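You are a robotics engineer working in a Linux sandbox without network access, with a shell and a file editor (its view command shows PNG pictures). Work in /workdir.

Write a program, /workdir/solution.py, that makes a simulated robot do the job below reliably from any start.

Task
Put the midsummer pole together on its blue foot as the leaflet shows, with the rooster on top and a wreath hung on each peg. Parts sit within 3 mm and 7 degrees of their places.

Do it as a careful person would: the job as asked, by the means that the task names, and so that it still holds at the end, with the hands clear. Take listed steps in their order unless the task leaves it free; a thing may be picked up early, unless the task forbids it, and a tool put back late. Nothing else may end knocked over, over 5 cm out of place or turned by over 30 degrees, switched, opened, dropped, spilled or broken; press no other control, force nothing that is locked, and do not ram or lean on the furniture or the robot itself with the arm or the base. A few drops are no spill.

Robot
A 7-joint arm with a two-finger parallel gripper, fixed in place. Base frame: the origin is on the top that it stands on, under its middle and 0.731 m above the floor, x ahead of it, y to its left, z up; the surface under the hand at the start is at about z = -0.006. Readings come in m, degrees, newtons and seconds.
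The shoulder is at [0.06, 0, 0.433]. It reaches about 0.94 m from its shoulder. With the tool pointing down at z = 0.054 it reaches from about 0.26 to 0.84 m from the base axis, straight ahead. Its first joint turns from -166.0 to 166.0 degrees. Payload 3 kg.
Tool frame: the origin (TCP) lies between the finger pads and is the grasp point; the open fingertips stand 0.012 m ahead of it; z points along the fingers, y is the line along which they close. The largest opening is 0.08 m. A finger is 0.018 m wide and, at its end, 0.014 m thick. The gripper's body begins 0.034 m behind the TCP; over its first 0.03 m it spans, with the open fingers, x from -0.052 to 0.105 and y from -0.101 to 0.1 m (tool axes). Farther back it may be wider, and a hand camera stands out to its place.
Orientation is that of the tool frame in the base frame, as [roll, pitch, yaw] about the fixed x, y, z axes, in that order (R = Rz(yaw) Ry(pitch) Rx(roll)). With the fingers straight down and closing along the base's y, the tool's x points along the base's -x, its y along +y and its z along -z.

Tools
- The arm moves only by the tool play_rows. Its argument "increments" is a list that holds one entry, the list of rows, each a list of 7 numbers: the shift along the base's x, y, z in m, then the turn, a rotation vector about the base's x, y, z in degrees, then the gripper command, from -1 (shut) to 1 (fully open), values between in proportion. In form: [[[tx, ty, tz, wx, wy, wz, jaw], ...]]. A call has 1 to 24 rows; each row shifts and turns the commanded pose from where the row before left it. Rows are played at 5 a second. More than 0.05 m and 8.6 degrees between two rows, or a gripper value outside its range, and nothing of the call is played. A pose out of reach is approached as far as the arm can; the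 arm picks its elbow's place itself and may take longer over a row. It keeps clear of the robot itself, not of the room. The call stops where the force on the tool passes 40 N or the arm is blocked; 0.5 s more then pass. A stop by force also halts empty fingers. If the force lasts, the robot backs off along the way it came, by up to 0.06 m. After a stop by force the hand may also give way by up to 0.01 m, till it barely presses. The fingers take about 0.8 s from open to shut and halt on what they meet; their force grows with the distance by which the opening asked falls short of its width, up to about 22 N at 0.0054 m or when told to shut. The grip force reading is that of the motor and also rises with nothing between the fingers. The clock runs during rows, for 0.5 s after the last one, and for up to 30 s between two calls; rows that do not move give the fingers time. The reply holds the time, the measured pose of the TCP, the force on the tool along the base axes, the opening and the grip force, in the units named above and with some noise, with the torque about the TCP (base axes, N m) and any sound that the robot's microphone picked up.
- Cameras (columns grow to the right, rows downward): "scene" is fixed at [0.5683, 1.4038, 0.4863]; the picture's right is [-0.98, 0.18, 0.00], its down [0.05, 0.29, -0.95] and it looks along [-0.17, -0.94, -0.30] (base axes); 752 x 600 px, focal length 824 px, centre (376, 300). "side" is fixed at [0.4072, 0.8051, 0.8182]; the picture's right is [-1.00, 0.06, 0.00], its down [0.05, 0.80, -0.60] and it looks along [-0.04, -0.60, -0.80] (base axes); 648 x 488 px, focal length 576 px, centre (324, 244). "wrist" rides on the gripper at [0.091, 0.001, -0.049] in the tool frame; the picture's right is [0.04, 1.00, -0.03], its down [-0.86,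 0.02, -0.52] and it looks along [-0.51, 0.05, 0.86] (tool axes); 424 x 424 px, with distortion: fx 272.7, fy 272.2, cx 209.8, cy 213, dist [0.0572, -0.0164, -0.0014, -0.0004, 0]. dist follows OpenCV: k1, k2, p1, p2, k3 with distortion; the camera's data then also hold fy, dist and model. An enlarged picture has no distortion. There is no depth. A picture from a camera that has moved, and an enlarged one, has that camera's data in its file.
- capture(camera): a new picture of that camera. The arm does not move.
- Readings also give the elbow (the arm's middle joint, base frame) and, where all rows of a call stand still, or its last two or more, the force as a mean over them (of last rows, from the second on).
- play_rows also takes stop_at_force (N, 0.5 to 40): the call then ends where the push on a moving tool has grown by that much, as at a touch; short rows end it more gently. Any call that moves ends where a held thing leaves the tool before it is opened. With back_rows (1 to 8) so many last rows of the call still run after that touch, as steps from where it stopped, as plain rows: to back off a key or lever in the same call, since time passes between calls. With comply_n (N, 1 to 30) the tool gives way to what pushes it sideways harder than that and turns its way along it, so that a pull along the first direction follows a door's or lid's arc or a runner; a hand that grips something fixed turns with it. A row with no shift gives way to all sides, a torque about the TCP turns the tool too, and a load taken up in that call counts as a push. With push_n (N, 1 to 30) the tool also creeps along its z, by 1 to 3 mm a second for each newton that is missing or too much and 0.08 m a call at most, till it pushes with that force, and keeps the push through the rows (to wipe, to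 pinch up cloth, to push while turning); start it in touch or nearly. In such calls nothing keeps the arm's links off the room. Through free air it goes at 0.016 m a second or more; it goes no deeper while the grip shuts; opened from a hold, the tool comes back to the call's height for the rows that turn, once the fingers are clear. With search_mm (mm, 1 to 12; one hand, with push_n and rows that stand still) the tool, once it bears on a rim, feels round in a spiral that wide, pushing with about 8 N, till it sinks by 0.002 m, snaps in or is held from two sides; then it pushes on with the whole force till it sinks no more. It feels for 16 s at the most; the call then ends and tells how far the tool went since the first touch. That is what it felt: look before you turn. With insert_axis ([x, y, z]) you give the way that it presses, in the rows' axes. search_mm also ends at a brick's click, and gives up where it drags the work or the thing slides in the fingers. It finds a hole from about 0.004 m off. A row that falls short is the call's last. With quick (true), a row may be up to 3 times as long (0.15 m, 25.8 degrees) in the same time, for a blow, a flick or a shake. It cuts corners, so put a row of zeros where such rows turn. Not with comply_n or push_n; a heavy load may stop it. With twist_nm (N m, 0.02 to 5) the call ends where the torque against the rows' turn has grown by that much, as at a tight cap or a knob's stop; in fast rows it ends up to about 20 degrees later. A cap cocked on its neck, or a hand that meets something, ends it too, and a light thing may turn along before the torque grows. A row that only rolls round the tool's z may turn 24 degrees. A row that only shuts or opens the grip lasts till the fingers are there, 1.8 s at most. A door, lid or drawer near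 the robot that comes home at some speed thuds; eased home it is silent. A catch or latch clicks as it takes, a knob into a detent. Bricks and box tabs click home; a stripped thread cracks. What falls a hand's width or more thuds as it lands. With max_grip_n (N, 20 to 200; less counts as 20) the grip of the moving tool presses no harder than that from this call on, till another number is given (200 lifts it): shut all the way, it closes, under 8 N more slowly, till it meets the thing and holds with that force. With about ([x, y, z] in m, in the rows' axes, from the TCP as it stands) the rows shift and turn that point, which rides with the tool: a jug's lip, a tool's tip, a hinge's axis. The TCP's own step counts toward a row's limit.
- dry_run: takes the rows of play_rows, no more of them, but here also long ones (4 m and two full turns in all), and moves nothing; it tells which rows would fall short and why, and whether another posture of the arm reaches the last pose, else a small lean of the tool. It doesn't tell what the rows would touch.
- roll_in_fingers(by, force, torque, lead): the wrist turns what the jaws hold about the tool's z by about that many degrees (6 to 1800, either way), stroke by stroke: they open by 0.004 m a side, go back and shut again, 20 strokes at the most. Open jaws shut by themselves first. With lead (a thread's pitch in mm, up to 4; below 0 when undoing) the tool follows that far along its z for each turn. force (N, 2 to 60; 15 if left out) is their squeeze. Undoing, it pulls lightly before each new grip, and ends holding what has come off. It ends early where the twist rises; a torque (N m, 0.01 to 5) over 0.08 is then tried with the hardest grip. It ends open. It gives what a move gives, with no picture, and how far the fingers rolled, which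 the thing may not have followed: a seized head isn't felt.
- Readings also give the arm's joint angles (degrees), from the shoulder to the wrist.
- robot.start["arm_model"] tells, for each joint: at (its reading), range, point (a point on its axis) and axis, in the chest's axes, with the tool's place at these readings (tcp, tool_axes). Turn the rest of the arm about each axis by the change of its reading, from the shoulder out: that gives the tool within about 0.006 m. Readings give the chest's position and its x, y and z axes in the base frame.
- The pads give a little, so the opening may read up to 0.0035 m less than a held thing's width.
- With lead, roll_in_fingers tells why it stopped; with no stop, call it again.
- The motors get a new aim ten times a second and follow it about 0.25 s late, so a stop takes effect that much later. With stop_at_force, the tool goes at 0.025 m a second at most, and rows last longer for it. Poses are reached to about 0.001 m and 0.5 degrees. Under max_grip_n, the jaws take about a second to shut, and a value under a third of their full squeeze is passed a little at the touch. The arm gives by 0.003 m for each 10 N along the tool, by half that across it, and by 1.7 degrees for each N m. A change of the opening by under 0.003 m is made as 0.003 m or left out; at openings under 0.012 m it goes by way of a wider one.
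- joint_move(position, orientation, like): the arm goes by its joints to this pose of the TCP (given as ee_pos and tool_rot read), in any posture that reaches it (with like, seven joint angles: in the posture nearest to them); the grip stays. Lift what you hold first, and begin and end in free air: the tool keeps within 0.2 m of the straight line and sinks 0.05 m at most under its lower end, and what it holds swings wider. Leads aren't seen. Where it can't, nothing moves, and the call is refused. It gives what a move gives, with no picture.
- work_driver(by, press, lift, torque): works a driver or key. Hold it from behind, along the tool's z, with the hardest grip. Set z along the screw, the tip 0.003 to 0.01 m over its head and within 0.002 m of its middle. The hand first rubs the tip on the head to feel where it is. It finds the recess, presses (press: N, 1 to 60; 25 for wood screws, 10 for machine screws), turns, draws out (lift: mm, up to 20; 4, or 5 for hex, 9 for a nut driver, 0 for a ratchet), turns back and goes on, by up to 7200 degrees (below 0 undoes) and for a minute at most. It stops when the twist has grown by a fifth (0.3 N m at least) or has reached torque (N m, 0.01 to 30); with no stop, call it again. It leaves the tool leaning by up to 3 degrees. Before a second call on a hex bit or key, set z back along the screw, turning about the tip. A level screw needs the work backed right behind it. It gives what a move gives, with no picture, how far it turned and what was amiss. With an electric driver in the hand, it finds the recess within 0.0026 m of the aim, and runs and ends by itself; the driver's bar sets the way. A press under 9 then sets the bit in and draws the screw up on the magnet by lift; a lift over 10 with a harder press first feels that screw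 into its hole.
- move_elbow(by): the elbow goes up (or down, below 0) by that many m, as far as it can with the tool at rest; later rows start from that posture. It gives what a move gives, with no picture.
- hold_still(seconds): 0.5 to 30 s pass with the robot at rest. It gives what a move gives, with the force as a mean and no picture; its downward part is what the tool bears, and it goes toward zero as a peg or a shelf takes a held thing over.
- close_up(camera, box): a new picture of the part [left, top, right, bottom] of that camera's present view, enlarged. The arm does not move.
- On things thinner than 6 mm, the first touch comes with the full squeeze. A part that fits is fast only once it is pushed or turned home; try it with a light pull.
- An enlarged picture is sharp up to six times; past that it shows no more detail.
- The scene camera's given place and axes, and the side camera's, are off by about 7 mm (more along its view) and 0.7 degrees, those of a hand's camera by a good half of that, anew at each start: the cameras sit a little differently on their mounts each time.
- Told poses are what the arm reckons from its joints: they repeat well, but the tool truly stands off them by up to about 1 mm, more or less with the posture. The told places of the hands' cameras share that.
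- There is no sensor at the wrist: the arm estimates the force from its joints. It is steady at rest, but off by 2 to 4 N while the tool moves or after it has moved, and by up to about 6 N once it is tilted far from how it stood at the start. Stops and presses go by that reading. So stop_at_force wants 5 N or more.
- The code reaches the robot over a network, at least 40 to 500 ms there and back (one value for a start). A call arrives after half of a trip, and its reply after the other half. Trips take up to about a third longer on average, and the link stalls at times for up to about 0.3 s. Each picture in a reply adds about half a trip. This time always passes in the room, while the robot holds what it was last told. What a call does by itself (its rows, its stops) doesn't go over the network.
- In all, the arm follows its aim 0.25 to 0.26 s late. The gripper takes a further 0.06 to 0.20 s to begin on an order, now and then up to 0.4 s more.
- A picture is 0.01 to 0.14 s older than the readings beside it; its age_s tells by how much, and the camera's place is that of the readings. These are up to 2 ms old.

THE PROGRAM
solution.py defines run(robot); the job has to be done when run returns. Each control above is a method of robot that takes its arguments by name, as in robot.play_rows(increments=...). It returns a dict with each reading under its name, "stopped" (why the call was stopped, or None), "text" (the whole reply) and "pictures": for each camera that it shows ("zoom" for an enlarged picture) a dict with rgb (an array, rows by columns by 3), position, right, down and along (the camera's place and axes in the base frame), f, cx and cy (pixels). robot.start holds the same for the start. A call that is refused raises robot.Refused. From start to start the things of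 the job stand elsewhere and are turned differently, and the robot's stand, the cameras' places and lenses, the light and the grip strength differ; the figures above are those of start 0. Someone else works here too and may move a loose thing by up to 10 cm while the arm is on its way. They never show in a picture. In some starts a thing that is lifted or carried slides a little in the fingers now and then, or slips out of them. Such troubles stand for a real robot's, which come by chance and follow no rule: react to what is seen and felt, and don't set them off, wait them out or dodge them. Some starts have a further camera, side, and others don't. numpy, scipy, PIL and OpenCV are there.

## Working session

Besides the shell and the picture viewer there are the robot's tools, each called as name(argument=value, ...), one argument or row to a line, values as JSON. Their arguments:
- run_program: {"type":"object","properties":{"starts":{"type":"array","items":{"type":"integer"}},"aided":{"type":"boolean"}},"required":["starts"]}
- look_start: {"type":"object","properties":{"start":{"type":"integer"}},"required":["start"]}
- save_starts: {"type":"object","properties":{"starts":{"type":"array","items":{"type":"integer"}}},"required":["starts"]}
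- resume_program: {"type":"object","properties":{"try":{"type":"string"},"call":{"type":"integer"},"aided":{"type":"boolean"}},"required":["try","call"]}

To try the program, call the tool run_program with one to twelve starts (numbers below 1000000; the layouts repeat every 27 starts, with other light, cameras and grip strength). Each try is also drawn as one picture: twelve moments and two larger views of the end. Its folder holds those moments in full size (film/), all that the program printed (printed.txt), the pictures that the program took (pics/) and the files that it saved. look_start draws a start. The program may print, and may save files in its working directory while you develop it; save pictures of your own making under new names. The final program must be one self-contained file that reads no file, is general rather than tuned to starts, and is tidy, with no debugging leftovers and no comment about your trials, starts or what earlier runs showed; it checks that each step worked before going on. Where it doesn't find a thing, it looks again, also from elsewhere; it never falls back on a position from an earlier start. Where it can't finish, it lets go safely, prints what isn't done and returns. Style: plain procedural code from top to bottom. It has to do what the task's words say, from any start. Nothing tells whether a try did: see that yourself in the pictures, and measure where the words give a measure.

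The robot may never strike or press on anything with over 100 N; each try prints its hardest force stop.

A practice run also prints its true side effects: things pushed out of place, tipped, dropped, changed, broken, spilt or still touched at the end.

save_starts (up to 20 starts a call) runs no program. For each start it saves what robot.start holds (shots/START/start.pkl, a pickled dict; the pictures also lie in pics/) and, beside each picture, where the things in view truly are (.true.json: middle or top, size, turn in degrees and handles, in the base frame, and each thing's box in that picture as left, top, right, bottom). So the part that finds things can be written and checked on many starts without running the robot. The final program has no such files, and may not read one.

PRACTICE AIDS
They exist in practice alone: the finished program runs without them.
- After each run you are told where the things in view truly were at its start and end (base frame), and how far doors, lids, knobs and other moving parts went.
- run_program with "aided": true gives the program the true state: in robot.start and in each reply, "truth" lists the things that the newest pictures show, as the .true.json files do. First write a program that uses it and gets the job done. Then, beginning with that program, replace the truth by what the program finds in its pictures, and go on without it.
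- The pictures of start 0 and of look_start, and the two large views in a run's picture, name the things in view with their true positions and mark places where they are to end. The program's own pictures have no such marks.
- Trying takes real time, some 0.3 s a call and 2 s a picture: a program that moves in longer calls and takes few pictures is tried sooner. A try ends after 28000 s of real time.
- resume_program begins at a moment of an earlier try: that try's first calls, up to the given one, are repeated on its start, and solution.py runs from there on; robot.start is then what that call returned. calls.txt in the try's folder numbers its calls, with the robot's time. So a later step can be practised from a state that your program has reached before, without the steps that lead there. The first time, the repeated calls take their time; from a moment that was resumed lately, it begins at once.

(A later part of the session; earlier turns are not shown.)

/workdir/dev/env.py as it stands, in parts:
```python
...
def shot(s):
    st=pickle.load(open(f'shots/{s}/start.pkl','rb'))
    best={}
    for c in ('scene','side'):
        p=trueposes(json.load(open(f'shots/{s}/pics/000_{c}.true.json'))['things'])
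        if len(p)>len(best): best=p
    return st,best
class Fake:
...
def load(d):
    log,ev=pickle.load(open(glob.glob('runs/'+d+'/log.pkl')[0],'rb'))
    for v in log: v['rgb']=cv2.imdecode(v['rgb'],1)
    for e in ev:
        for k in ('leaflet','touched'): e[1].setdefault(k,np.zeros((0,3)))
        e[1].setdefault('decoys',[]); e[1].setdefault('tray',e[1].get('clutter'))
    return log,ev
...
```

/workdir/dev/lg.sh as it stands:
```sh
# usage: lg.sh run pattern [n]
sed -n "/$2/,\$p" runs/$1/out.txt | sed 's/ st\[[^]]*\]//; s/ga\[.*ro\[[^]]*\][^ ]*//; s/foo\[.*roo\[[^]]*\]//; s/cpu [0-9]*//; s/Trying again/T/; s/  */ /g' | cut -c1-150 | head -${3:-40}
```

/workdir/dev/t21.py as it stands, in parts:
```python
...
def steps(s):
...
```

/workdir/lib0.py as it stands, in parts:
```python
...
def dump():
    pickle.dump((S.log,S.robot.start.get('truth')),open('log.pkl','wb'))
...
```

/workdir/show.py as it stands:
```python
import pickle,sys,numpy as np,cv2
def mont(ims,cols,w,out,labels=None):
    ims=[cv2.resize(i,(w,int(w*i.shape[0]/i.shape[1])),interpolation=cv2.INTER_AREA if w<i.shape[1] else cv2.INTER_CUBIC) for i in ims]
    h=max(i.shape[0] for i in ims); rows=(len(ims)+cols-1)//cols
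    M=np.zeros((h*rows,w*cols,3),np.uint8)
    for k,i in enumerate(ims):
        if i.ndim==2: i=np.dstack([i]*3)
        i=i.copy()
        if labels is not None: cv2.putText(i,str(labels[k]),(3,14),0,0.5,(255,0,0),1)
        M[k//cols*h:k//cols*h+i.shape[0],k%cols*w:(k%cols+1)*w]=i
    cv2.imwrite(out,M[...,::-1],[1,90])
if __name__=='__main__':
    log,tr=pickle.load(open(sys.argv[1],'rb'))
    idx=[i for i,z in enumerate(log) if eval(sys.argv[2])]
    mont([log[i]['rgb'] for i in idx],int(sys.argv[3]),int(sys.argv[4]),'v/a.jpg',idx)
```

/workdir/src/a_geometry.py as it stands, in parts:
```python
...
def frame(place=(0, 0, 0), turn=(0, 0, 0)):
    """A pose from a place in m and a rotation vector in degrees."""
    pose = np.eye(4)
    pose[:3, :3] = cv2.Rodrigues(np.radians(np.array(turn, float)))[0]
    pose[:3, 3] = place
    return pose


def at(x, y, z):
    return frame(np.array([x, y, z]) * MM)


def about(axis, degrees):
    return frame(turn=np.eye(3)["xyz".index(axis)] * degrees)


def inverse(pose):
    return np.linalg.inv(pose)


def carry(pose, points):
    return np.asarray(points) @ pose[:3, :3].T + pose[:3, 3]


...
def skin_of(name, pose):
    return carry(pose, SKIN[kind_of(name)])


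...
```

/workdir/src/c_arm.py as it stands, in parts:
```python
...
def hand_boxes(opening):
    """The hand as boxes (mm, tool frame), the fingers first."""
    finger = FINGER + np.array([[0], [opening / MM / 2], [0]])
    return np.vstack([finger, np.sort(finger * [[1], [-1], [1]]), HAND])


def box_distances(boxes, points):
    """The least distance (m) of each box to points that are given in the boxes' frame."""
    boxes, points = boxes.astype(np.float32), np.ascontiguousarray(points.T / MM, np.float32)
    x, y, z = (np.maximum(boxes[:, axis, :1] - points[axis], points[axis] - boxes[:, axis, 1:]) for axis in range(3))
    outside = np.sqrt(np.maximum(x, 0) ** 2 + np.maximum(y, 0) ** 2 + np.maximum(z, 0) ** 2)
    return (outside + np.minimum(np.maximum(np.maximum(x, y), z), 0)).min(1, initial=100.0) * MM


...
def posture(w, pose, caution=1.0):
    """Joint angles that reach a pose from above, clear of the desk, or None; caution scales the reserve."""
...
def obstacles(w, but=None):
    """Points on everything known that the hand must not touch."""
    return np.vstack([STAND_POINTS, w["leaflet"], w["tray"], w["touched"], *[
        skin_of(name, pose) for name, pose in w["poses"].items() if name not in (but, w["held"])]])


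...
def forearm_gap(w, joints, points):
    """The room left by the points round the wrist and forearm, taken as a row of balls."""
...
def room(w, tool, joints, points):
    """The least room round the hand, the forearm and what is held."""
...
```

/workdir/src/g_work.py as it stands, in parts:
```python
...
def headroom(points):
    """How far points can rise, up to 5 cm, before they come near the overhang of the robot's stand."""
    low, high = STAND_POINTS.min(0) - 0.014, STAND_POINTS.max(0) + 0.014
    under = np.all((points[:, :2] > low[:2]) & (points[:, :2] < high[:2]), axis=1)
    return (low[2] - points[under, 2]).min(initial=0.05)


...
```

run_program(
  starts=[2751,2752,2753,2754,2755,2756,2757,2758,2759,2760,2761,2762],
)

```text
start 2751: the program ran to its end; ended at 702 s after 526 calls; force stops 0; side effects: none; picture: runs/049_start2751/film.png
truly, at the start (base frame, m): pole foot middle [0.08, -0.472, 0.023], turned 61.0 degrees; leafy pole middle [0.137, -0.309, 0.085], turned -99.0 degrees; spoked garland middle [0.147, -0.201, 0.01], turned -40.0 degrees; leafy crossbar middle [0.021, -0.245, 0.011], turned 83.0 degrees; pole spire middle [0.098, -0.576, 0.035], turned 139.0 degrees; gilt rooster middle [0.059, -0.713, 0.024], turned 93.0 degrees; flower wreath middle [0.03, -0.591, 0.03], turned 101.0 degrees; flower wreath middle [-0.016, -0.678, 0.03], turned 83.0 degrees; midsummer pole leaflet middle [0.396, -0.53, 0.13], turned -89.0 degrees; disc player play key middle [0.497, -0.237, 0.037], slid to -0.0 (shut 0.0, open 0.002); midsummer pole board middle [0.071, -0.444, 0.01], turned -95.0 degrees; pocket diary middle [0.316, -0.136, 0.005], turned -56.0 degrees; mobile phone middle [0.608, -0.392, 0.002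], turned -6.0 degrees; folded glasses middle [0.555, -0.121, 0.059], turned -64.0 degrees; disc player middle [0.56, -0.162, 0.016], turned -92.0 degrees; shaggy troll figure middle [0.745, -0.495, 0.227], turned -121.0 degrees
truly, at the end (base frame, m): pole foot middle [0.08, -0.472, 0.023], turned 61.0 degrees; leafy pole middle [0.08, -0.472, 0.097], turned -119.0 degrees; spoked garland middle [0.08, -0.472, 0.097], turned -119.0 degrees; leafy crossbar middle [0.07, -0.467, 0.153], turned -119.0 degrees; pole spire middle [0.08, -0.473, 0.192], turned -29.0 degrees; gilt rooster middle [0.081, -0.472, 0.231], turned -120.0 degrees; flower wreath middle [0.095, -0.408, 0.138], turned -101.0 degrees; flower wreath middle [0.032, -0.519, 0.138], turned -119.0 degrees; midsummer pole board middle [0.071, -0.444, 0.01], turned -95.0 degrees
truly, parts that move: disc player play key slides from 0 (shut) to 2 (open) mm: -0 at the start, -0 to -0 on the way, -0 at the end; disc player lid turns from 0 (shut) to 75 (open) degrees: -0 at the start, -0 to -0 on the way, -0 at the end
Trying again: the pole was not straight.
The midsummer pole is put together.

start 2752: the program ran to its end; ended at 756 s after 487 calls; force stops 0; side effects: none; picture: runs/049_start2752/film.png
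truly, at the start (base frame, m): pole foot middle [0.387, -0.186, 0.02], turned -156.0 degrees; leafy pole middle [0.325, -0.111, 0.082], turned -144.0 degrees; spoked garland middle [0.267, 0.02, 0.007], turned -170.0 degrees; leafy crossbar middle [0.2, -0.132, 0.008], turned 142.0 degrees; pole spire middle [0.497, -0.267, 0.032], turned -162.0 degrees; gilt rooster middle [0.468, -0.248, 0.021], turned -119.0 degrees; flower wreath middle [0.464, -0.349, 0.027], turned 129.0 degrees; flower wreath middle [0.509, -0.447, 0.027], turned 134.0 degrees; midsummer pole board middle [0.386, -0.221, 0.007], turned -46.0 degrees
truly, at the end (base frame, m): pole foot middle [0.387, -0.186, 0.02], turned -156.0 degrees; leafy pole middle [0.387, -0.186, 0.094], turned 24.0 degrees; spoked garland middle [0.387, -0.186, 0.094], turned 114.0 degrees; leafy crossbar middle [0.397, -0.181, 0.15], turned 114.0 degrees; pole spire middle [0.387, -0.185, 0.189], turned -156.0 degrees; gilt rooster middle [0.387, -0.186, 0.228], turned 113.0 degrees; flower wreath middle [0.432, -0.235, 0.134], turned 114.0 degrees; flower wreath middle [0.378, -0.119, 0.134], turned 115.0 degrees; midsummer pole board middle [0.386, -0.221, 0.007], turned -46.0 degrees; midsummer pole leaflet middle [0.656, -0.05, 0.127], turned -55.0 degrees
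truly, parts that move: disc player play key slides from 0 (shut) to 2 (open) mm: -0 at the start, -0 to -0 on the way, -0 at the end; disc player lid turns from 0 (shut) to 75 (open) degrees: -0 at the start, -0 to -0 on the way, -0 at the end
The midsummer pole is put together.

start 2753: the program ran to its end; ended at 1177 s after 673 calls; force stops 0; side effects: none; picture: runs/049_start2753/film.png
truly, at the start (base frame, m): pole foot middle [0.364, -0.193, 0.023], turned 53.0 degrees; leafy pole middle [0.336, -0.025, 0.085], turned -43.0 degrees; spoked garland middle [0.263, 0.078, 0.01], turned 105.0 degrees; leafy crossbar middle [0.227, -0.061, 0.011], turned 133.0 degrees; pole spire middle [0.624, -0.329, 0.035], turned -92.0 degrees; gilt rooster middle [0.45, -0.116, 0.024], turned 156.0 degrees; flower wreath middle [0.472, -0.299, 0.03], turned -43.0 degrees; flower wreath middle [0.539, -0.363, 0.03], turned 137.0 degrees; midsummer pole board middle [0.399, -0.161, 0.01], turned -43.0 degrees
truly, at the end (base frame, m): pole foot middle [0.364, -0.193, 0.023], turned 53.0 degrees; leafy pole middle [0.364, -0.193, 0.097], turned -127.0 degrees; spoked garland middle [0.365, -0.193, 0.097], turned -128.0 degrees; leafy crossbar middle [0.374, -0.2, 0.153], turned 53.0 degrees; pole spire middle [0.365, -0.193, 0.192], turned -37.0 degrees; gilt rooster middle [0.365, -0.193, 0.231], turned 53.0 degrees; flower wreath middle [0.341, -0.256, 0.138], turned 49.0 degrees; flower wreath middle [0.417, -0.154, 0.137], turned -126.0 degrees; midsummer pole board middle [0.4, -0.161, 0.01], turned -43.0 degrees
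truly, parts that move: disc player lid turns from 0 (shut) to 75 (open) degrees: -0 at the start, -0 to -0 on the way, -0 at the end
Trying again: the crossbar slipped out of the fingers.
     SOUND 642.0 thud
Trying again: the spire slipped out of the fingers.
Trying again: the spire had to be laid handier.
The midsummer pole is put together.

start 2754: the program ran to its end; ended at 767 s after 514 calls; force stops 0; side effects: none; picture: runs/049_start2754/film.png
truly, at the start (base frame, m): pole foot middle [0.419, 0.272, 0.021], turned -117.0 degrees; leafy pole middle [0.516, 0.367, 0.082], turned -114.0 degrees; spoked garland middle [0.624, 0.449, 0.008], turned -147.0 degrees; leafy crossbar middle [0.47, 0.448, 0.008], turned 66.0 degrees; pole spire middle [0.277, 0.053, 0.032], turned -40.0 degrees; gilt rooster middle [0.327, 0.131, 0.022], turned 17.0 degrees; flower wreath middle [0.297, 0.167, 0.027], turned 46.0 degrees; flower wreath middle [0.222, 0.106, 0.027], turned 54.0 degrees; midsummer pole board middle [0.404, 0.27, 0.008], turned -126.0 degrees
truly, at the end (base frame, m): pole foot middle [0.419, 0.272, 0.021], turned -117.0 degrees; leafy pole middle [0.42, 0.272, 0.094], turned 153.0 degrees; spoked garland middle [0.42, 0.272, 0.095], turned 63.0 degrees; leafy crossbar middle [0.429, 0.267, 0.15], turned 63.0 degrees; pole spire middle [0.42, 0.272, 0.189], turned -117.0 degrees; gilt rooster middle [0.42, 0.272, 0.229], turned 65.0 degrees; flower wreath middle [0.406, 0.207, 0.135], turned 66.0 degrees; flower wreath middle [0.465, 0.321, 0.135], turned 63.0 degrees; midsummer pole board middle [0.404, 0.27, 0.008], turned -126.0 degrees
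truly, parts that move: disc player play key slides from 0 (shut) to 2 (open) mm: -0 at the start, -0 to -0 on the way, -0 at the end; disc player lid turns from 0 (shut) to 75 (open) degrees: -0 at the start, -0 to -0 on the way, -0 at the end
The midsummer pole is put together.

start 2755: the program ran to its end; ended at 830 s after 606 calls; force stops 0; side effects: none; picture: runs/049_start2755/film.png
truly, at the start (base frame, m): pole foot middle [0.422, -0.24, 0.016], turned -78.0 degrees; leafy pole middle [0.363, -0.134, 0.078], turned -118.0 degrees; spoked garland middle [0.293, 0.014, 0.003], turned -62.0 degrees; leafy crossbar middle [0.226, -0.171, 0.004], turned 137.0 degrees; pole spire middle [0.538, -0.378, 0.028], turned 150.0 degrees; gilt rooster middle [0.645, -0.376, 0.017], turned -76.0 degrees; flower wreath middle [0.455, -0.411, 0.023], turned 126.0 degrees; flower wreath middle [0.517, -0.481, 0.023], turned 124.0 degrees; disc player play key middle [0.559, 0.179, 0.03], slid to -0.0 (shut 0.0, open 0.002); radio aerial tip middle [0.59, 0.424, 0.404], slid to 0.0 (shut 0.0, open 0.17); folded glasses middle [0.517, 0.302, 0.052], turned -19.0 degrees; small troll figure middle [0.628, 0.425, 0.188], turned -58.0 degrees; disc player lid middle [0.519, 0.304, 0.025], turned to -0.0 degrees (shut 0.0, open 75.0); tall troll figure middle [0.802, 0.291, 0.219], turned -84.0 degrees; radio aerial middle [0.492, 0.473, 0.23], turned to -0.0 degrees (shut 0.0, open 115.0); disc player middle [0.549, 0.277, 0.009], turned -47.0 degrees
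truly, at the end (base frame, m): pole foot middle [0.422, -0.24, 0.016], turned -78.0 degrees; leafy pole middle [0.422, -0.24, 0.09], turned 12.0 degrees; spoked garland middle [0.423, -0.24, 0.09], turned 12.0 degrees; leafy crossbar middle [0.412, -0.243, 0.146], turned -78.0 degrees; pole spire middle [0.422, -0.24, 0.185], turned 12.0 degrees; gilt rooster middle [0.422, -0.24, 0.224], turned -77.0 degrees; flower wreath middle [0.39, -0.182, 0.13], turned 105.0 degrees; flower wreath middle [0.418, -0.307, 0.131], turned -77.0 degrees; midsummer pole board middle [0.406, -0.253, 0.003], turned -48.0 degrees
truly, parts that move: disc player play key slides from 0 (shut) to 2 (open) mm: -0 at the start, -0 to -0 on the way, -0 at the end; radio aerial tip slides from 0 (shut) to 170 (open) mm: 0 at the start, 0 to 0 on the way, 0 at the end; disc player lid turns from 0 (shut) to 75 (open) degrees: -0 at the start, -0 to -0 on the way, -0 at the end; radio aerial turns from 0 (shut) to 115 (open) degrees: -0 at the start, -0 to -0 on the way, -0 at the end; radio tuning dial turns from 0 (shut) to 280 (open) degrees: 35 at the start, 35 to 35 on the way, 35 at the end
Trying again: the rooster is askew in the fingers.
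Trying again: the rooster is askew in the fingers.
Trying again: the rooster is askew in the fingers.
Trying again: the second wreath did not sit well.
The midsummer pole is put together.

start 2756: the program ran to its end; ended at 699 s after 509 calls; force stops 0; side effects: none; picture: runs/049_start2756/film.png
truly, at the start (base frame, m): pole foot middle [0.459, 0.092, 0.02], turned -172.0 degrees; leafy pole middle [0.33, 0.176, 0.082], turned 82.0 degrees; spoked garland middle [0.556, 0.151, 0.007], turned -146.0 degrees; leafy crossbar middle [0.281, 0.045, 0.008], turned -178.0 degrees; pole spire middle [0.709, 0.138, 0.032], turned 106.0 degrees; gilt rooster middle [0.629, 0.199, 0.021], turned -10.0 degrees; flower wreath middle [0.606, 0.031, 0.027], turned 161.0 degrees; flower wreath middle [0.703, 0.033, 0.027], turned 171.0 degrees; midsummer pole leaflet middle [0.519, 0.48, 0.127], turned 1.0 degrees; midsummer pole board middle [0.468, 0.116, 0.007], turned -2.0 degrees; folded glasses middle [0.118, 0.571, 0.056], turned 29.0 degrees
truly, at the end (base frame, m): pole foot middle [0.459, 0.092, 0.02], turned -172.0 degrees; leafy pole middle [0.459, 0.092, 0.094], turned -82.0 degrees; spoked garland middle [0.46, 0.092, 0.094], turned -83.0 degrees; leafy crossbar middle [0.458, 0.102, 0.15], turned -172.0 degrees; pole spire middle [0.459, 0.092, 0.189], turned 96.0 degrees; gilt rooster middle [0.46, 0.092, 0.228], turned -172.0 degrees; flower wreath middle [0.52, 0.119, 0.135], turned 7.0 degrees; flower wreath middle [0.393, 0.102, 0.135], turned -172.0 degrees; midsummer pole board middle [0.468, 0.116, 0.007], turned -2.0 degrees
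Trying again: the pole stuck when it was lifted.
The midsummer pole is put together.

start 2757: the program ran to its end; ended at 838 s after 539 calls; force stops 0; side effects: none; picture: runs/049_start2757/film.png
truly, at the start (base frame, m): pole foot middle [0.399, 0.083, 0.022], turned -167.0 degrees; leafy pole middle [0.297, 0.179, 0.084], turned -101.0 degrees; spoked garland middle [0.209, 0.225, 0.009], turned -30.0 degrees; leafy crossbar middle [0.26, 0.063, 0.01], turned -178.0 degrees; pole spire middle [0.738, 0.159, 0.034], turned 84.0 degrees; gilt rooster middle [0.671, 0.089, 0.023], turned -45.0 degrees; flower wreath middle [0.601, 0.048, 0.029], turned 177.0 degrees; flower wreath middle [0.693, 0.043, 0.029], turned -4.0 degrees; midsummer pole leaflet middle [0.518, 0.448, 0.129], turned -6.0 degrees; midsummer pole board middle [0.455, 0.105, 0.009], turned -3.0 degrees
truly, at the end (base frame, m): pole foot middle [0.399, 0.083, 0.022], turned -167.0 degrees; leafy pole middle [0.399, 0.083, 0.096], turned -77.0 degrees; spoked garland middle [0.399, 0.083, 0.096], turned -77.0 degrees; leafy crossbar middle [0.388, 0.08, 0.152], turned -77.0 degrees; pole spire middle [0.399, 0.083, 0.191], turned 102.0 degrees; gilt rooster middle [0.399, 0.083, 0.23], turned -79.0 degrees; flower wreath middle [0.366, 0.141, 0.136], turned -78.0 degrees; flower wreath middle [0.395, 0.016, 0.137], turned -77.0 degrees; midsummer pole board middle [0.455, 0.105, 0.009], turned -3.0 degrees
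truly, parts that move: disc player play key slides from 0 (shut) to 2 (open) mm: -0 at the start, -0 to -0 on the way, -0 at the end; disc player lid turns from 0 (shut) to 75 (open) degrees: -0 at the start, -0 to -0 on the way, -0 at the end
The midsummer pole is put together.

start 2758: the program ran to its end; ended at 861 s after 580 calls; force stops 0; side effects: none; picture: runs/049_start2758/film.png
truly, at the start (base frame, m): pole foot middle [0.353, -0.289, 0.024], turned -65.0 degrees; leafy pole middle [0.33, -0.135, 0.086], turned -45.0 degrees; spoked garland middle [0.288, -0.042, 0.011], turned -126.0 degrees; leafy crossbar middle [0.215, -0.171, 0.012], turned -26.0 degrees; pole spire middle [0.569, -0.459, 0.036], turned 173.0 degrees; gilt rooster middle [0.578, -0.38, 0.025], turned 127.0 degrees; flower wreath middle [0.433, -0.424, 0.03], turned 130.0 degrees; flower wreath middle [0.502, -0.478, 0.03], turned 134.0 degrees; midsummer pole board middle [0.377, -0.278, 0.011], turned -50.0 degrees
truly, at the end (base frame, m): pole foot middle [0.353, -0.289, 0.024], turned -65.0 degrees; leafy pole middle [0.353, -0.289, 0.097], turned 115.0 degrees; spoked garland middle [0.354, -0.289, 0.098], turned -65.0 degrees; leafy crossbar middle [0.363, -0.284, 0.153], turned 115.0 degrees; pole spire middle [0.353, -0.289, 0.192], turned -65.0 degrees; gilt rooster middle [0.354, -0.289, 0.232], turned 114.0 degrees; flower wreath middle [0.397, -0.34, 0.138], turned 115.0 degrees; flower wreath middle [0.342, -0.223, 0.138], turned 116.0 degrees; midsummer pole board middle [0.377, -0.278, 0.011], turned -50.0 degrees
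truly, parts that move: disc player play key slides from 0 (shut) to 2 (open) mm: -0 at the start, -0 to -0 on the way, -0 at the end; disc player lid turns from 0 (shut) to 75 (open) degrees: -0 at the start, -0 to -0 on the way, -0 at the end
Trying again: the first wreath did not sit well.
The midsummer pole is put together.

start 2759: the program ran to its end; ended at 685 s after 490 calls; force stops 0; side effects: none; picture: runs/049_start2759/film.png
truly, at the start (base frame, m): pole foot middle [0.454, 0.129, 0.02], turned -75.0 degrees; leafy pole middle [0.28, 0.194, 0.081], turned -178.0 degrees; spoked garland middle [0.332, 0.195, 0.007], turned -30.0 degrees; leafy crossbar middle [0.235, 0.062, 0.007], turned 10.0 degrees; pole spire middle [0.685, 0.25, 0.031], turned 116.0 degrees; gilt rooster middle [0.602, 0.248, 0.021], turned 72.0 degrees; flower wreath middle [0.572, 0.1, 0.026], turned -178.0 degrees; flower wreath middle [0.664, 0.103, 0.026], turned -178.0 degrees; midsummer pole leaflet middle [0.476, 0.495, 0.127], turned 3.0 degrees; midsummer pole board middle [0.422, 0.144, 0.007], turned 2.0 degrees; black folder middle [0.841, 0.547, 0.229], turned 2.0 degrees; stack of papers middle [0.844, 0.546, 0.242], turned 3.0 degrees; stack of papers middle [0.843, 0.546, 0.216], turned 1.0 degrees; blue folder middle [0.846, 0.545, 0.255], turned 3.0 degrees; black folder middle [0.842, 0.545, 0.202], turned 2.0 degrees
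truly, at the end (base frame, m): pole foot middle [0.454, 0.129, 0.02], turned -75.0 degrees; leafy pole middle [0.454, 0.129, 0.093], turned -165.0 degrees; spoked garland middle [0.454, 0.128, 0.094], turned -74.0 degrees; leafy crossbar middle [0.456, 0.118, 0.149], turned 15.0 degrees; pole spire middle [0.454, 0.128, 0.188], turned 107.0 degrees; gilt rooster middle [0.454, 0.128, 0.228], turned 16.0 degrees; flower wreath middle [0.396, 0.095, 0.134], turned -163.0 degrees; flower wreath middle [0.52, 0.126, 0.134], turned -164.0 degrees; midsummer pole board middle [0.422, 0.144, 0.007], turned 2.0 degrees
The midsummer pole is put together.

start 2760: the program ran to its end; ended at 1163 s after 806 calls; force stops 0; side effects: none; picture: runs/049_start2760/film.png
truly, at the start (base frame, m): pole foot middle [0.378, 0.144, 0.02], turned 124.0 degrees; leafy pole middle [0.579, 0.196, 0.082], turned 124.0 degrees; spoked garland middle [0.68, 0.234, 0.007], turned -178.0 degrees; leafy crossbar middle [0.519, 0.305, 0.008], turned 21.0 degrees; pole spire middle [0.283, 0.001, 0.032], turned -17.0 degrees; gilt rooster middle [0.231, -0.091, 0.015], turned -179.0 degrees; flower wreath middle [0.27, 0.077, 0.027], turned 41.0 degrees; flower wreath middle [0.2, 0.017, 0.027], turned 41.0 degrees; midsummer pole leaflet middle [0.595, -0.145, 0.127], turned -133.0 degrees; blue folder middle [0.331, -0.443, 0.255], turned -138.0 degrees; stack of papers middle [0.334, -0.442, 0.242], turned -139.0 degrees; black folder middle [0.336, -0.441, 0.229], turned -139.0 degrees; stack of papers middle [0.334, -0.441, 0.216], turned -141.0 degrees; black folder middle [0.335, -0.44, 0.203], turned -140.0 degrees; stack of papers middle [0.332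, -0.441, 0.155], turned -140.0 degrees; stack of papers middle [0.333, -0.443, 0.145], turned -141.0 degrees
truly, at the end (base frame, m): pole foot middle [0.4, 0.125, 0.02], turned 130.0 degrees; leafy pole middle [0.4, 0.125, 0.094], turned -141.0 degrees; spoked garland middle [0.401, 0.126, 0.094], turned 41.0 degrees; leafy crossbar middle [0.409, 0.133, 0.15], turned 130.0 degrees; pole spire middle [0.4, 0.126, 0.189], turned -52.0 degrees; gilt rooster middle [0.401, 0.126, 0.228], turned 129.0 degrees; flower wreath middle [0.456, 0.089, 0.135], turned 130.0 degrees; flower wreath middle [0.373, 0.186, 0.134], turned 130.0 degrees; midsummer pole board middle [0.436, 0.12, 0.007], turned -135.0 degrees
truly, parts that move: disc player play key slides from 0 (shut) to 2 (open) mm: -0 at the start, -0 to -0 on the way, -0 at the end; disc player lid turns from 0 (shut) to 75 (open) degrees: -0 at the start, -0 to -0 on the way, -0 at the end
Trying again: the first wreath slipped out of the fingers.
     SOUND 767.3 thud
Trying again: the foot is not where it was.
Trying again: the rooster is not on its seat.
Trying again: the rooster had to be laid handier.
Trying again: the crossbar was not straight.
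The midsummer pole is put together.

start 2761: the program ran to its end; ended at 795 s after 498 calls; force stops 0; side effects: none; picture: runs/049_start2761/film.png
truly, at the start (base frame, m): pole foot middle [0.388, -0.218, 0.022], turned -63.0 degrees; leafy pole middle [0.318, -0.108, 0.084], turned 146.0 degrees; spoked garland middle [0.287, 0.005, 0.009], turned 160.0 degrees; leafy crossbar middle [0.224, -0.111, 0.01], turned 162.0 degrees; pole spire middle [0.519, -0.358, 0.034], turned 30.0 degrees; gilt rooster middle [0.502, -0.3, 0.023], turned 22.0 degrees; flower wreath middle [0.454, -0.371, 0.028], turned 133.0 degrees; flower wreath middle [0.508, -0.456, 0.028], turned 134.0 degrees
truly, at the end (base frame, m): pole foot middle [0.388, -0.218, 0.022], turned -63.0 degrees; leafy pole middle [0.388, -0.218, 0.096], turned 27.0 degrees; spoked garland middle [0.388, -0.218, 0.096], turned -153.0 degrees; leafy crossbar middle [0.398, -0.213, 0.151], turned 117.0 degrees; pole spire middle [0.388, -0.218, 0.19], turned -63.0 degrees; gilt rooster middle [0.388, -0.217, 0.23], turned 116.0 degrees; flower wreath middle [0.436, -0.265, 0.136], turned 118.0 degrees; flower wreath middle [0.374, -0.153, 0.136], turned -62.0 degrees; midsummer pole board middle [0.391, -0.229, 0.009], turned -47.0 degrees
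truly, parts that move: disc player play key slides from 0 (shut) to 2 (open) mm: -0 at the start, -0 to -0 on the way, -0 at the end; disc player lid turns from 0 (shut) to 75 (open) degrees: -0 at the start, -0 to -0 on the way, -0 at the end
The midsummer pole is put together.

start 2762: the program ran to its end; ended at 942 s after 622 calls; force stops 0; side effects: none; picture: runs/049_start2762/film.png
truly, at the start (base frame, m): pole foot middle [0.41, 0.223, 0.018], turned 85.0 degrees; leafy pole middle [0.568, 0.248, 0.079], turned 42.0 degrees; spoked garland middle [0.674, 0.32, 0.005], turned 59.0 degrees; leafy crossbar middle [0.534, 0.352, 0.005], turned -156.0 degrees; pole spire middle [0.287, -0.054, 0.029], turned 162.0 degrees; gilt rooster middle [0.279, 0.044, 0.019], turned -159.0 degrees; flower wreath middle [0.284, 0.134, 0.024], turned -136.0 degrees; flower wreath middle [0.217, 0.099, 0.024], turned 49.0 degrees
truly, at the end (base frame, m): pole foot middle [0.41, 0.223, 0.018], turned 85.0 degrees; leafy pole middle [0.41, 0.223, 0.091], turned 83.0 degrees; spoked garland middle [0.409, 0.224, 0.092], turned -96.0 degrees; leafy crossbar middle [0.421, 0.222, 0.147], turned 85.0 degrees; pole spire middle [0.41, 0.224, 0.186], turned -96.0 degrees; gilt rooster middle [0.41, 0.223, 0.226], turned 83.0 degrees; flower wreath middle [0.423, 0.158, 0.132], turned -95.0 degrees; flower wreath middle [0.435, 0.286, 0.132], turned 83.0 degrees; midsummer pole board middle [0.427, 0.195, 0.005], turned -138.0 degrees
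truly, parts that move: disc player play key slides from 0 (shut) to 2 (open) mm: -0 at the start, -0 to -0 on the way, -0 at the end; disc player lid turns from 0 (shut) to 75 (open) degrees: -0 at the start, -0 to -0 on the way, -0 at the end; radio tuning dial turns from 0 (shut) to 280 (open) degrees: 35 at the start, 35 to 35 on the way, 35 at the end
     SOUND 424.2 thud
Trying again: the spire slipped out of the fingers.
Trying again: the crossbar was not straight.
The midsummer pole is put together.
```

```bash
cd /workdir && bash dev/lg.sh 049_start2760 "locate rooster" 32; echo; bash dev/lg.sh 049_start2755 "locate rooster" 14; echo; tail -3 runs/049_start2751/out.txt | cut -c1-260
```

```text
[450] locate rooster [230.44 -90.22 17.73] [0.66 0.55] up 1.00 low -5.9 
[450] plan 5.8 h207 t30 h104 t30 [-14. 0. 34.46] 
[467] again [230.65 -89.95 17.96] [0.67 0.55 0.7 ]
[472] again [230.77 -89.97 18.01] [0.66 0.54 0.71 0.68]
[482] picked, width 11.3 [230.67 -90.33 67.41]
[487] e48 grip [ 0.1 0.8 -1. ] [ 0.5 -1.1 -0.8] 1 [0.57 0.76] [0.68 0.77] at [ 0.2 -35.7 34.2]
[493] e50 grip [ 0. 0. -0.2] [ 0. -0.1 0. ] 1 [0.57 0.75] [0.7 0.8] at [ 0.1 1. 17.8]
 stop 502.9 stopped in row 8: [2.4, 0.6, 0.1] [-0.2 -0.4 1.1]
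[518] e51 inspect rooster err [379.82 143.26 230.58] 
[542] locate first wreath [269.33 76.68 27.12] [0.78 0.62] up -0.00 low 0.8 
[542] plan 18.0 h184 t13 h293 t-45 [-22.04 21.53 -2.82] 
 stop 578.1 stopped in row 5: the held thing left the tool; the commanded pose is now the measured one [-1.0, 1.4, 2.3] [ 64.1 149.2 -89.9]
T: the first wreath slipped out of the fingers.
[614] recognise True fir[272.03 79.53 26.36] sec[200.03 17.03 26.36]
[629] locate first wreath [272.87 79.24 26.37] [0.65 0.66] up -0.00 low 0.0 
[629] plan 14.8 h111 t45 h200 t44 [ 1.56 5.81 -6.01] 
 stop 657.7 stopped in row 14: [1.9, 2.4, 0.7] 
 stop 658.8 stopped in row 2: [2.2, 1.4, 0.8] 
[665] picked, width 53.1 [273.23 79.49 75.8 ]
[677] e61 grip [ 0.3 -0.3 -0.5] [1. 0.1 0.4] 31 [0.53 0.59] [0.82 0.73] at [ -1.8 -39.4 5.8]
[685] e63 grip [0.1 0.2 0.1] [ 0.2 -0.1 0.7] 31 [0.62 0.65] [0.82 0.79] at [ -0.5 -22.6 6.2]
[711] e64 inspect first wreath err [430.92 99.39 130.71] fi[0.76 0.79]1.2/1/p5.1
[730] locate second wreath [199.78 17.29 26.27] [0.68 0.66] up -0.01 low -0.1 
[730] plan 22.9 h190 t31 h266 t73 [23.18 9.14 0.97] 
 SOUND 767.3 thud
[767] picked, width 10.7 [259.44 -40.38 75.75]
[783] e70 grip [-3.7 0.6 1.8] [ 0. -3.6 1.8] 31 [0.76 0.74] [0.73 0.71] at [ -0.3 -37.4 1.3]
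T: the foot is not where it was.
[814] e72 inspect spire err [403.71 121.31 179.09] fi[0.76 0.64]2.3/1/p6.8
[829] e74 grip [ 0.1 -0.5 0.5] [1.1 0.5 0.1] 31 [0.74 0.75] [0.73 0.72] at [ 0.3 -40.5 8.1]
[838] e76 grip [ 0.4 0.1 -0.5] [-0.4 0. -0.1] 31 [0.71 0.74] [0.82 0.8 ] at [ 0. -22.6 6.2]
[870] e77 inspect second wreath err [373.02 187.36 132.4 ] fi[0.72 0. ]1.4/1/p6.0 se[0.71 0.77]0.8/0/p2.3

[450] locate rooster [ 644.74 -376.88 20.76] [0.55 0.64] up 1.00 low 0.2 
[450] plan 5.2 h135 t15 h134 t15 [ 1.04 0. 27.86] 
[479] picked, width 12.0 [ 645.01 -376.61 70.34]
T: the rooster is askew in the fingers.
T: the rooster is askew in the fingers.
T: the rooster is askew in the fingers.
 stop 501.3 stopped in row 10: [-0.2, 0.9, 1.9] [ 177.7 191.8 -184.5]
 stop 502.4 stopped in row 2: [-0.6, 1.8, 2.5] [ 177.7 192. -184.6]
[512] locate rooster [ 643.01 -381. 20.44] [0.6 0.62] up 1.00 low -0.1 
[512] plan 6.0 h316 t0 h315 t0 [10. 0. 36.] 
[534] picked, width 12.0 [ 644.44 -380.53 70.74]
[541] e58 grip [-1.6 0.7 0.9] [-0.4 2.3 1.2] 31 [0.7 0.35] [0.72 0.69] at [ -2.2 -36.3 32.4]
[548] e60 grip [ 1.8 -0.9 -1.9] [ 0. -3.6 -0.4] 31 [0.7 0.6] [0.74 0.78] at [ 2.2 0.9 19.4]
[554] e62 grip [-0.2 0.2 0.9] [0.1 8.1 0.4] 31 [0.71 0.54] [0.75 0.8 ] at [ 0.4 0.4 16. ]

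Trying again: the pole was not straight.
[700]   e72 inspect second wreath err [  31.18 -520.39  135.99] ga[0.72 0.68]0.5/1/p0.7 cr[0.76 0.66]0.4/1/p0.6 sp[0.62 0.68]0.8/0/p0.7 ro[0.57 0.68]0.8/2/p0.8 fi[0.8  0.76]0.6/1/p1.3 se[0.78 0.75]1.0/1/p1.2
The midsummer pole is put together.
```

View /workdir/runs/049_start2760/film.png

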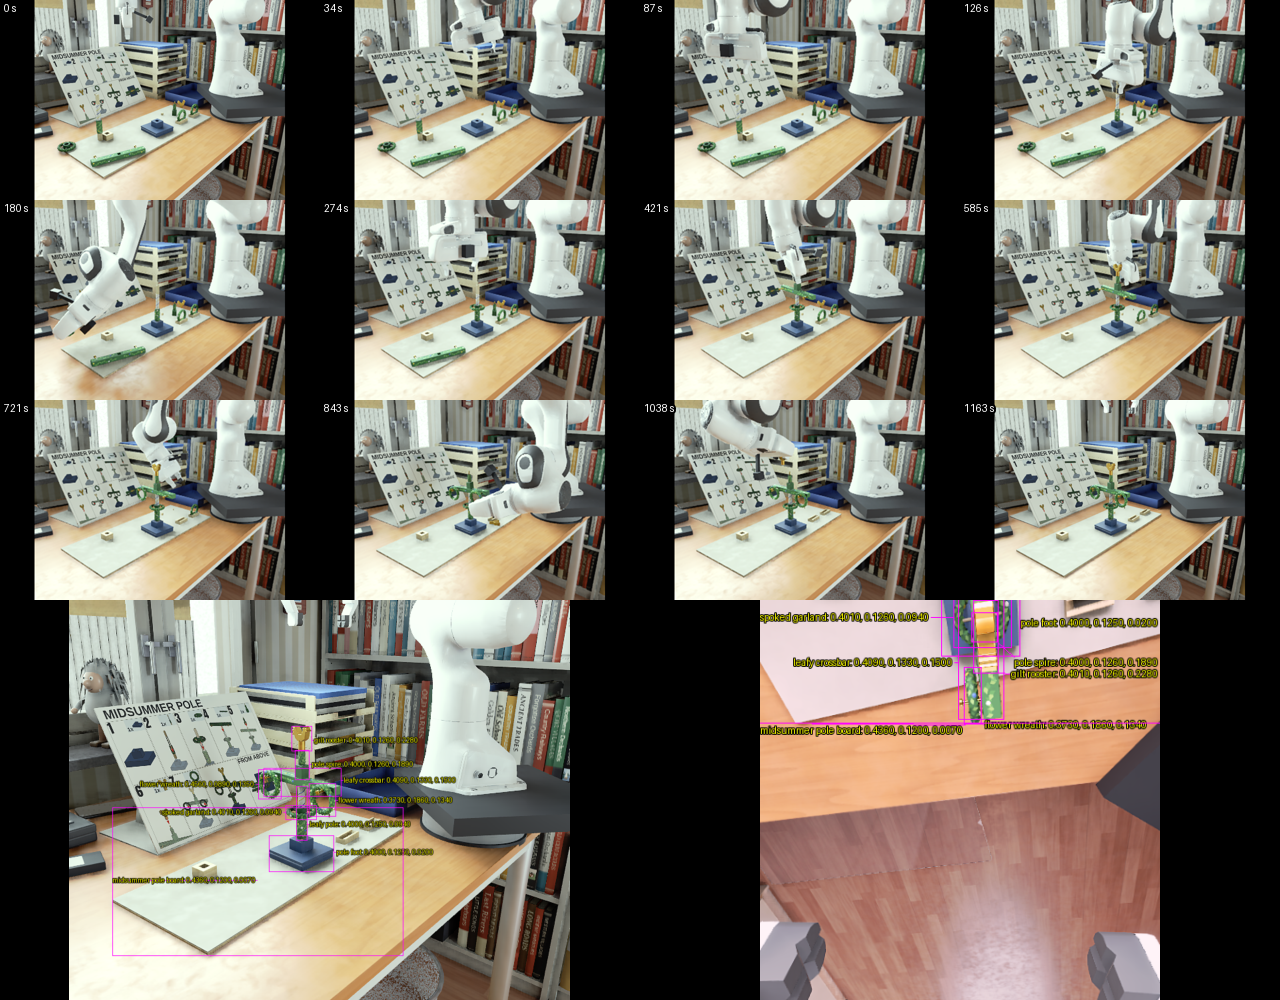

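```bash
cd /workdir && cat dev/env.py - > /tmp/x.py <<'E'
log,ev=load('049_start2760')
w=ev[69][1]; print(ev[69][0],w['reading']['clock'],w['held'])
st,_=shot(2760%27); w['robot']=Fake(st)
way=w['picked']['second wreath']
w['poses'].update({k:v for k,v in w['inspected'].items() if k in w['stack']})
pts=obstacles(w); stack=np.vstack([skin_of(n,w['poses'][n]) for n in w['stack']])
def rep(T,tag):
    q=posture(w,T)
    if q is None: print(tag,T[:3,3]*1000,'no posture'); return
    g=box_distances(hand_boxes(0.01),carry(inverse(T),stack))
    print(tag,T[:3,3]*1000,'q',q.round(),'room %.1f'%(1000*room(w,T,q,pts)),'stack hand',(g[6:]*1000).round(),'forearm %.0f'%(1000*forearm_gap(w,q,stack)))
for a,b in zip(way,way[1:]):
    for s in np.linspace(0,1,4): rep(frame((b-a)[:3,3]*s)@a,'way')
print(way[0])
for e in ev[65:70]: print(e[0],e[1]['reading']['clock'],e[1]['reading']['joint angles'])
print('foot',w['poses']['foot'][:3,3],'rooster',w['poses']['rooster'][:3,3])
for d,a in product(np.arange(0,0.12,0.01),range(-90,91,15)):
    h,T=(frame(about('z',a)[:3,0]*d*s)@way[1] for s in (0.5,1))
    if headroom(skin_of('wreath',T@w['grip']))==0.05:
        ss=[(p,posture(w,p)) for p in (h,T,at(0,0,60)@T)]
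        r=[None if q is None else round(1000*room(w,p,q,pts)) for p,q in ss]
        if None not in r or d<0.025: print('%.2f'%d,a,r,end='; ')
E
python3 - < /tmp/x.py; awk '$2>728 && $2<785' runs/049_start2760/calls.txt | tr '\n' ';'
```

```text
sight_stack 783.3 second wreath
way [218.2  31.   36.5] q [ 10.  34.  -1. 165. -11.  12.  -3.] room -14.4 stack hand [ 94.  77. 100. 100.  52.   7.] forearm 91
way [218.2   31.    53.17] q [ 10.  30.  -0. 167.  -9.  15.  -4.] room 2.2 stack hand [ 95.  77. 100. 100.  52.  16.] forearm 93
way [218.2   31.    69.83] q [ 11.  25.  -0. 169.  -7.  18.  -6.] room 9.6 stack hand [ 95.  81. 100. 100.  56.  24.] forearm 96
way [218.2  31.   86.5] q [ 11.  20.  -0. 171.  -5.  21.  -7.] room 8.8 stack hand [ 96.  88. 100. 100.  64.  31.] forearm 100
way [218.2  31.   86.5] q [ 11.  20.  -0. 171.  -5.  21.  -7.] room 8.8 stack hand [ 96.  88. 100. 100.  64.  31.] forearm 100
way [239.41   9.79  86.5 ] q [  4.  20.  -0. 168. -14.  24.  -5.] room 29.5 stack hand [ 91.  87. 100. 100.  55.  29.] forearm 91
way [260.63 -11.43  86.5 ] q [ -2.  21.  -0. 165. -19.  26.  -5.] room 35.6 stack hand [ 85.  85. 100. 100.  45.  45.] forearm 84
way [281.84 -32.64  86.5 ] q [ -6.  22.  -0. 161. -22.  29.  -7.] room 35.6 stack hand [ 79.  80. 100. 100.  42.  62.] forearm 79
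[[-0.78 -0.37 -0.51  0.22]
 [-0.36  0.92 -0.13  0.03]
 [ 0.52  0.08 -0.85  0.04]
 [ 0.    0.    0.    1.  ]]
fit_loose 729.8 [-12.4, -28.0, -0.1, 169.1, 5.6, 53.5, -166.4]
refit 729.8 [-12.4, -28.0, -0.1, 169.1, 5.6, 53.5, -166.4]
refit 747.8 [11.2, 21.4, -0.1, 170.6, -2.1, 19.1, -10.1]
refit 753.3 [12.1, 34.2, -0.8, 165.8, -2.4, 11.1, -9.1]
sight_stack 783.3 [61.8, 37.9, 0.0, 128.6, -59.9, 79.2, -12.2]
foot [ 0.38  0.14 -0.  ] rooster [0.38 0.14 0.21]
0.01 -60 [12, 16, None]; 0.01 -45 [13, 17, None]; 0.01 -30 [13, 18, None]; 0.01 -15 [14, 18, None]; 0.01 0 [14, 19, None]; 0.01 15 [14, 19, None]; 0.01 30 [14, 18, None]; 0.01 45 [13, 17, None]; 0.01 60 [13, 15, None]; 0.02 -75 [13, 14, None]; 0.02 -60 [16, 19, None]; 0.02 -45 [17, 23, None]; 0.02 -30 [18, 25, None]; 0.02 -15 [18, 21, None]; 0.02 0 [19, 18, None]; 0.02 15 [19, 16, None]; 0.02 30 [18, 14, None]; 0.02 45 [17, 13, None]; 0.02 60 [15, 14, None]; 0.02 75 [12, 15, None]; 0.03 -15 [23, 16, 38]; 0.03 0 [22, 11, 39]; 0.03 15 [21, 8, 36]; 0.03 30 [18, 8, 34]; 0.03 45 [18, 4, 31]; 0.04 -30 [25, 24, 43]; 0.04 -15 [21, 14, 35]; 0.04 0 [18, 4, 30]; 0.04 15 [16, 0, 28]; 0.04 30 [14, -1, 25]; 0.04 45 [13, -3, 27]; 0.04 60 [14, 0, 30]; 0.05 -45 [26, 36, 44]; 0.05 -30 [23, 27, 37]; 0.05 -15 [18, 15, 28]; 0.05 0 [14, 3, 21]; 0.05 15 [12, -7, 18]; 0.05 30 [11, -9, 17]; 0.05 45 [9, -9, 19]; 0.05 60 [10, -7, 24]; 0.05 75 [14, 0, 23]; 0.06 -45 [29, 36, 45]; 0.06 -30 [22, 31, 31]; 0.06 -15 [16, 20, 20]; 0.06 0 [11, 7, 13]; 0.06 15 [8, -8, 9]; 0.06 30 [8, -17, 8]; 0.06 45 [4, -15, 11]; 0.06 60 [7, -14, 17]; 0.06 75 [11, -5, 25]; 0.07 -60 [26, 36, 44]; 0.07 -45 [31, 36, 44]; 0.07 -30 [23, 25, 27]; 0.07 -15 [14, 12, 14]; 0.07 0 [7, 4, 5]; 0.07 15 [4, -7, 1]; 0.07 30 [3, -23, 0]; 0.07 45 [0, -23, 3]; 0.07 60 [3, -21, 10]; 0.07 75 [8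, -11, 20]; 0.08 -60 [29, 36, 49]; 0.08 -45 [33, 36, 44]; 0.08 -30 [24, 20, 24]; 0.08 -15 [14, 4, 7]; 0.08 0 [4, -4, -2]; 0.08 15 [0, -8, -8]; 0.08 30 [-1, -27, -8]; 0.08 45 [-3, -31, -4]; 0.08 60 [0, -28, 3]; 0.08 75 [6, -16, 15]; 0.09 -60 [32, 36, 54]; 0.09 -45 [35, 36, 42]; 0.09 -30 [25, 19, 21]; 0.09 -15 [14, -2, 3]; 0.09 0 [3, -11, -10]; 0.09 15 [-4, -15, -16]; 0.09 30 [-5, -28, -16]; 0.09 45 [-7, -39, -11]; 0.09 60 [-4, -35, -3]; 0.09 75 [3, -22, 10]; 0.10 -75 [22, 19, 35]; 0.10 -60 [34, 36, 59]; 0.10 -45 [36, 36, 41]; 0.10 -30 [27, 20, 18]; 0.10 -15 [15, -2, 0]; 0.10 0 [3, -17, -15]; 0.10 15 [-7, -22, -23]; 0.10 30 [-9, -29, -23]; 0.10 45 [-9, -42, -19]; 0.10 60 [-7, -42, -8]; 0.10 75 [0, -27, 4]; 0.11 -75 [24, 14, 37]; 0.11 -60 [36, 36, 64]; 0.11 -45 [36, 36, 43]; 0.11 -30 [30, 23, 16]; 0.11 -15 [18, -1, -6]; 0.11 0 [5, -20, -20]; 0.11 15 [-8, -24, -24]; 0.11 30 [-14, -28, -24]; 0.11 45 [-11, -41, -24]; 0.11 60 [-11, -43, -15]; 0.11 75 [-3, -28, -1]; 512 728.2 s joint_move;513 729.8 s joint_move;514 729.9 s close_up;515 740.9 s play_rows;516 742.7 s joint_move;517 744.4 s joint_move;518 746.1 s joint_move;519 747.8 s joint_move;520 747.9 s close_up;521 749.1 s play_rows;522 750.1 s play_rows;523 753.3 s play_rows;524 753.4 s close_up;525 754.5 s play_rows;526 755.4 s play_rows;527 756.4 s play_rows;528 758.0 s play_rows;529 759.0 s play_rows;530 763.3 s play_rows;531 767.3 s play_rows;532 768.8 s joint_move;533 770.1 s joint_move;534 771.3 s joint_move;535 772.6 s joint_move;536 773.8 s joint_move;537 775.2 s joint_move;538 776.4 s joint_move;539 777.5 s joint_move;540 782.5 s play_rows;541 783.3 s joint_move;542 783.4 s close_up;543 783.5 s close_up;
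```

```bash
cd /workdir && cat > solution.py <<'E'
import numpy as np,pickle
def run(robot):
    out=[]; r=robot.start
    cams={}
    for c in ('scene','side'):
        try: cams[c]=robot.capture(camera=c)['pictures'][c]
        except robot.Refused: pass
    for k in range(7):
        pics={}
        for c,p in cams.items():
            d=np.array([0.34,0.10,0.2])-p['position']; z=d@p['along']; u=p['cx']+p['f']*(d@p['right'])/z; v=p['cy']+p['f']*(d@p['down'])/z; h=p['f']*0.17/z
            pics[c]=robot.close_up(camera=c,box=[int(max(0,u-h*1.25)),int(max(0,v-h)),int(u+h*1.25),int(v+h)])['pictures']['zoom']
        out.append(({k:v for k,v in r.items() if k!='pictures'},pics))
        print(r['ee_pos'],r['joint angles'],r['force'],r.get('sound'))
        r=robot.play_rows(increments=[[[0.004,-0.004,0,0,0,0,-1]]*2+[[0,0,0,0,0,0,-1]]])
    pickle.dump(out,open('steps.pkl','wb'))
E
```

```text
(no output)
```

resume_program(
  try="049_start2760",
  call=530,
)

```text
start 2760: the program ran to its end; ended at 774 s after 23 calls; force stops 0; side effects: wj wreath b is still touched; picture: runs/050_start2760/film.png
truly, at the start (base frame, m): pole foot middle [0.378, 0.144, 0.02], turned 124.0 degrees; leafy pole middle [0.579, 0.196, 0.082], turned 124.0 degrees; spoked garland middle [0.68, 0.234, 0.007], turned -178.0 degrees; leafy crossbar middle [0.519, 0.305, 0.008], turned 21.0 degrees; pole spire middle [0.283, 0.001, 0.032], turned -17.0 degrees; gilt rooster middle [0.231, -0.091, 0.015], turned -179.0 degrees; flower wreath middle [0.27, 0.077, 0.027], turned 41.0 degrees; flower wreath middle [0.2, 0.017, 0.027], turned 41.0 degrees; midsummer pole leaflet middle [0.595, -0.145, 0.127], turned -133.0 degrees; blue folder middle [0.331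, -0.443, 0.255], turned -138.0 degrees; stack of papers middle [0.334, -0.442, 0.242], turned -139.0 degrees; black folder middle [0.336, -0.441, 0.229], turned -139.0 degrees; stack of papers middle [0.334, -0.441, 0.216], turned -141.0 degrees; black folder middle [0.335, -0.44, 0.203], turned -140.0 degrees; stack of papers middle [0.332, -0.441, 0.155], turned -140.0 degrees; stack of papers middle [0.333, -0.443, 0.145], turned -141.0 degrees
truly, at the end (base frame, m): pole foot middle [0.382, 0.143, 0.02], turned 126.0 degrees; leafy pole middle [0.384, 0.141, 0.094], turned -144.0 degrees; spoked garland middle [0.385, 0.142, 0.094], turned 62.0 degrees; leafy crossbar middle [0.395, 0.147, 0.15], turned 126.0 degrees; pole spire middle [0.388, 0.139, 0.189], turned -54.0 degrees; gilt rooster middle [0.244, 0.247, 0.009], turned -138.0 degrees; flower wreath middle [0.446, 0.106, 0.13], turned 138.0 degrees; flower wreath middle [0.253, -0.031, 0.072], turned 20.0 degrees; midsummer pole board middle [0.416, 0.135, 0.007], turned -140.0 degrees; in tray middle [0.122, -0.234, 0.017], turned -139.0 degrees; midsummer pole leaflet middle [0.595, -0.145, 0.127], turned -133.0 degrees; stack of papers middle [0.335, -0.44, 0.081], turned -140.0 degrees; stack of papers middle [0.336, -0.442, 0.09], turned -138.0 degrees; red folder middle [0.33, -0.443, 0.07], turned -139.0 degrees; orange folder middle [0.334, -0.441, 0.135], turned -139.0 degrees; stack of papers middle [0.331, -0.441, 0.026], turned -139.0 degrees
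truly, parts that move: disc player play key slides from 0 (shut) to 2 (open) mm: -0 at the start, -0 to -0 on the way, -0 at the end; disc player lid turns from 0 (shut) to 75 (open) degrees: -0 at the start, -0 to -0 on the way, -0 at the end
[0.2175, 0.0311, 0.0858] [12.7, 20.2, -1.0, 170.9, -2.6, 20.3, -9.1] [2.1, -3.2, -9.0] None
[0.2246, 0.0229, 0.0857] [12.4, 20.3, -2.8, 170.0, -3.9, 21.3, -9.8] [-1.8, 1.2, -9.2] None
[0.2331, 0.0149, 0.0858] [12.3, 20.5, -4.5, 168.8, -5.1, 22.3, -10.2] [2.2, -0.9, 1.4] None
[0.2419, 0.0075, 0.0856] [11.8, 20.7, -5.9, 167.7, -6.1, 23.2, -11.1] [0.7, 1.0, 0.2] None
[0.2503, -0.001, 0.0854] [11.3, 21.0, -7.2, 166.5, -7.1, 24.0, -12.0] [1.6, 0.2, 0.3] None
[0.2578, -0.0086, 0.0855] [10.8, 21.3, -8.3, 165.4, -7.8, 24.8, -12.8] [0.9, -0.2, 1.0] None
[0.2658, -0.0166, 0.085] [10.3, 21.6, -9.3, 164.2, -8.6, 25.6, -13.7] [0.4, -0.6, 0.6] None
```

```bash
cd /workdir && python3 - <<'E'
import pickle,glob
from PIL import Image
o=pickle.load(open(sorted(glob.glob('runs/*2760/steps.pkl'))[-1],'rb'))
cams=list(o[0][1]); print(cams)
M=Image.new('RGB',(560*3,440*2))
for j,c in enumerate(cams if len(cams)>1 else cams*2):
    for i,k in enumerate((0,2,4) if len(cams)>1 else range(3*j,3*j+3)):
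        M.paste(Image.fromarray(o[k][1][c]['rgb']).resize((560,440)),(560*i,440*j))
M.save('v/hit.png')
E
```

```text
['scene', 'side']
```

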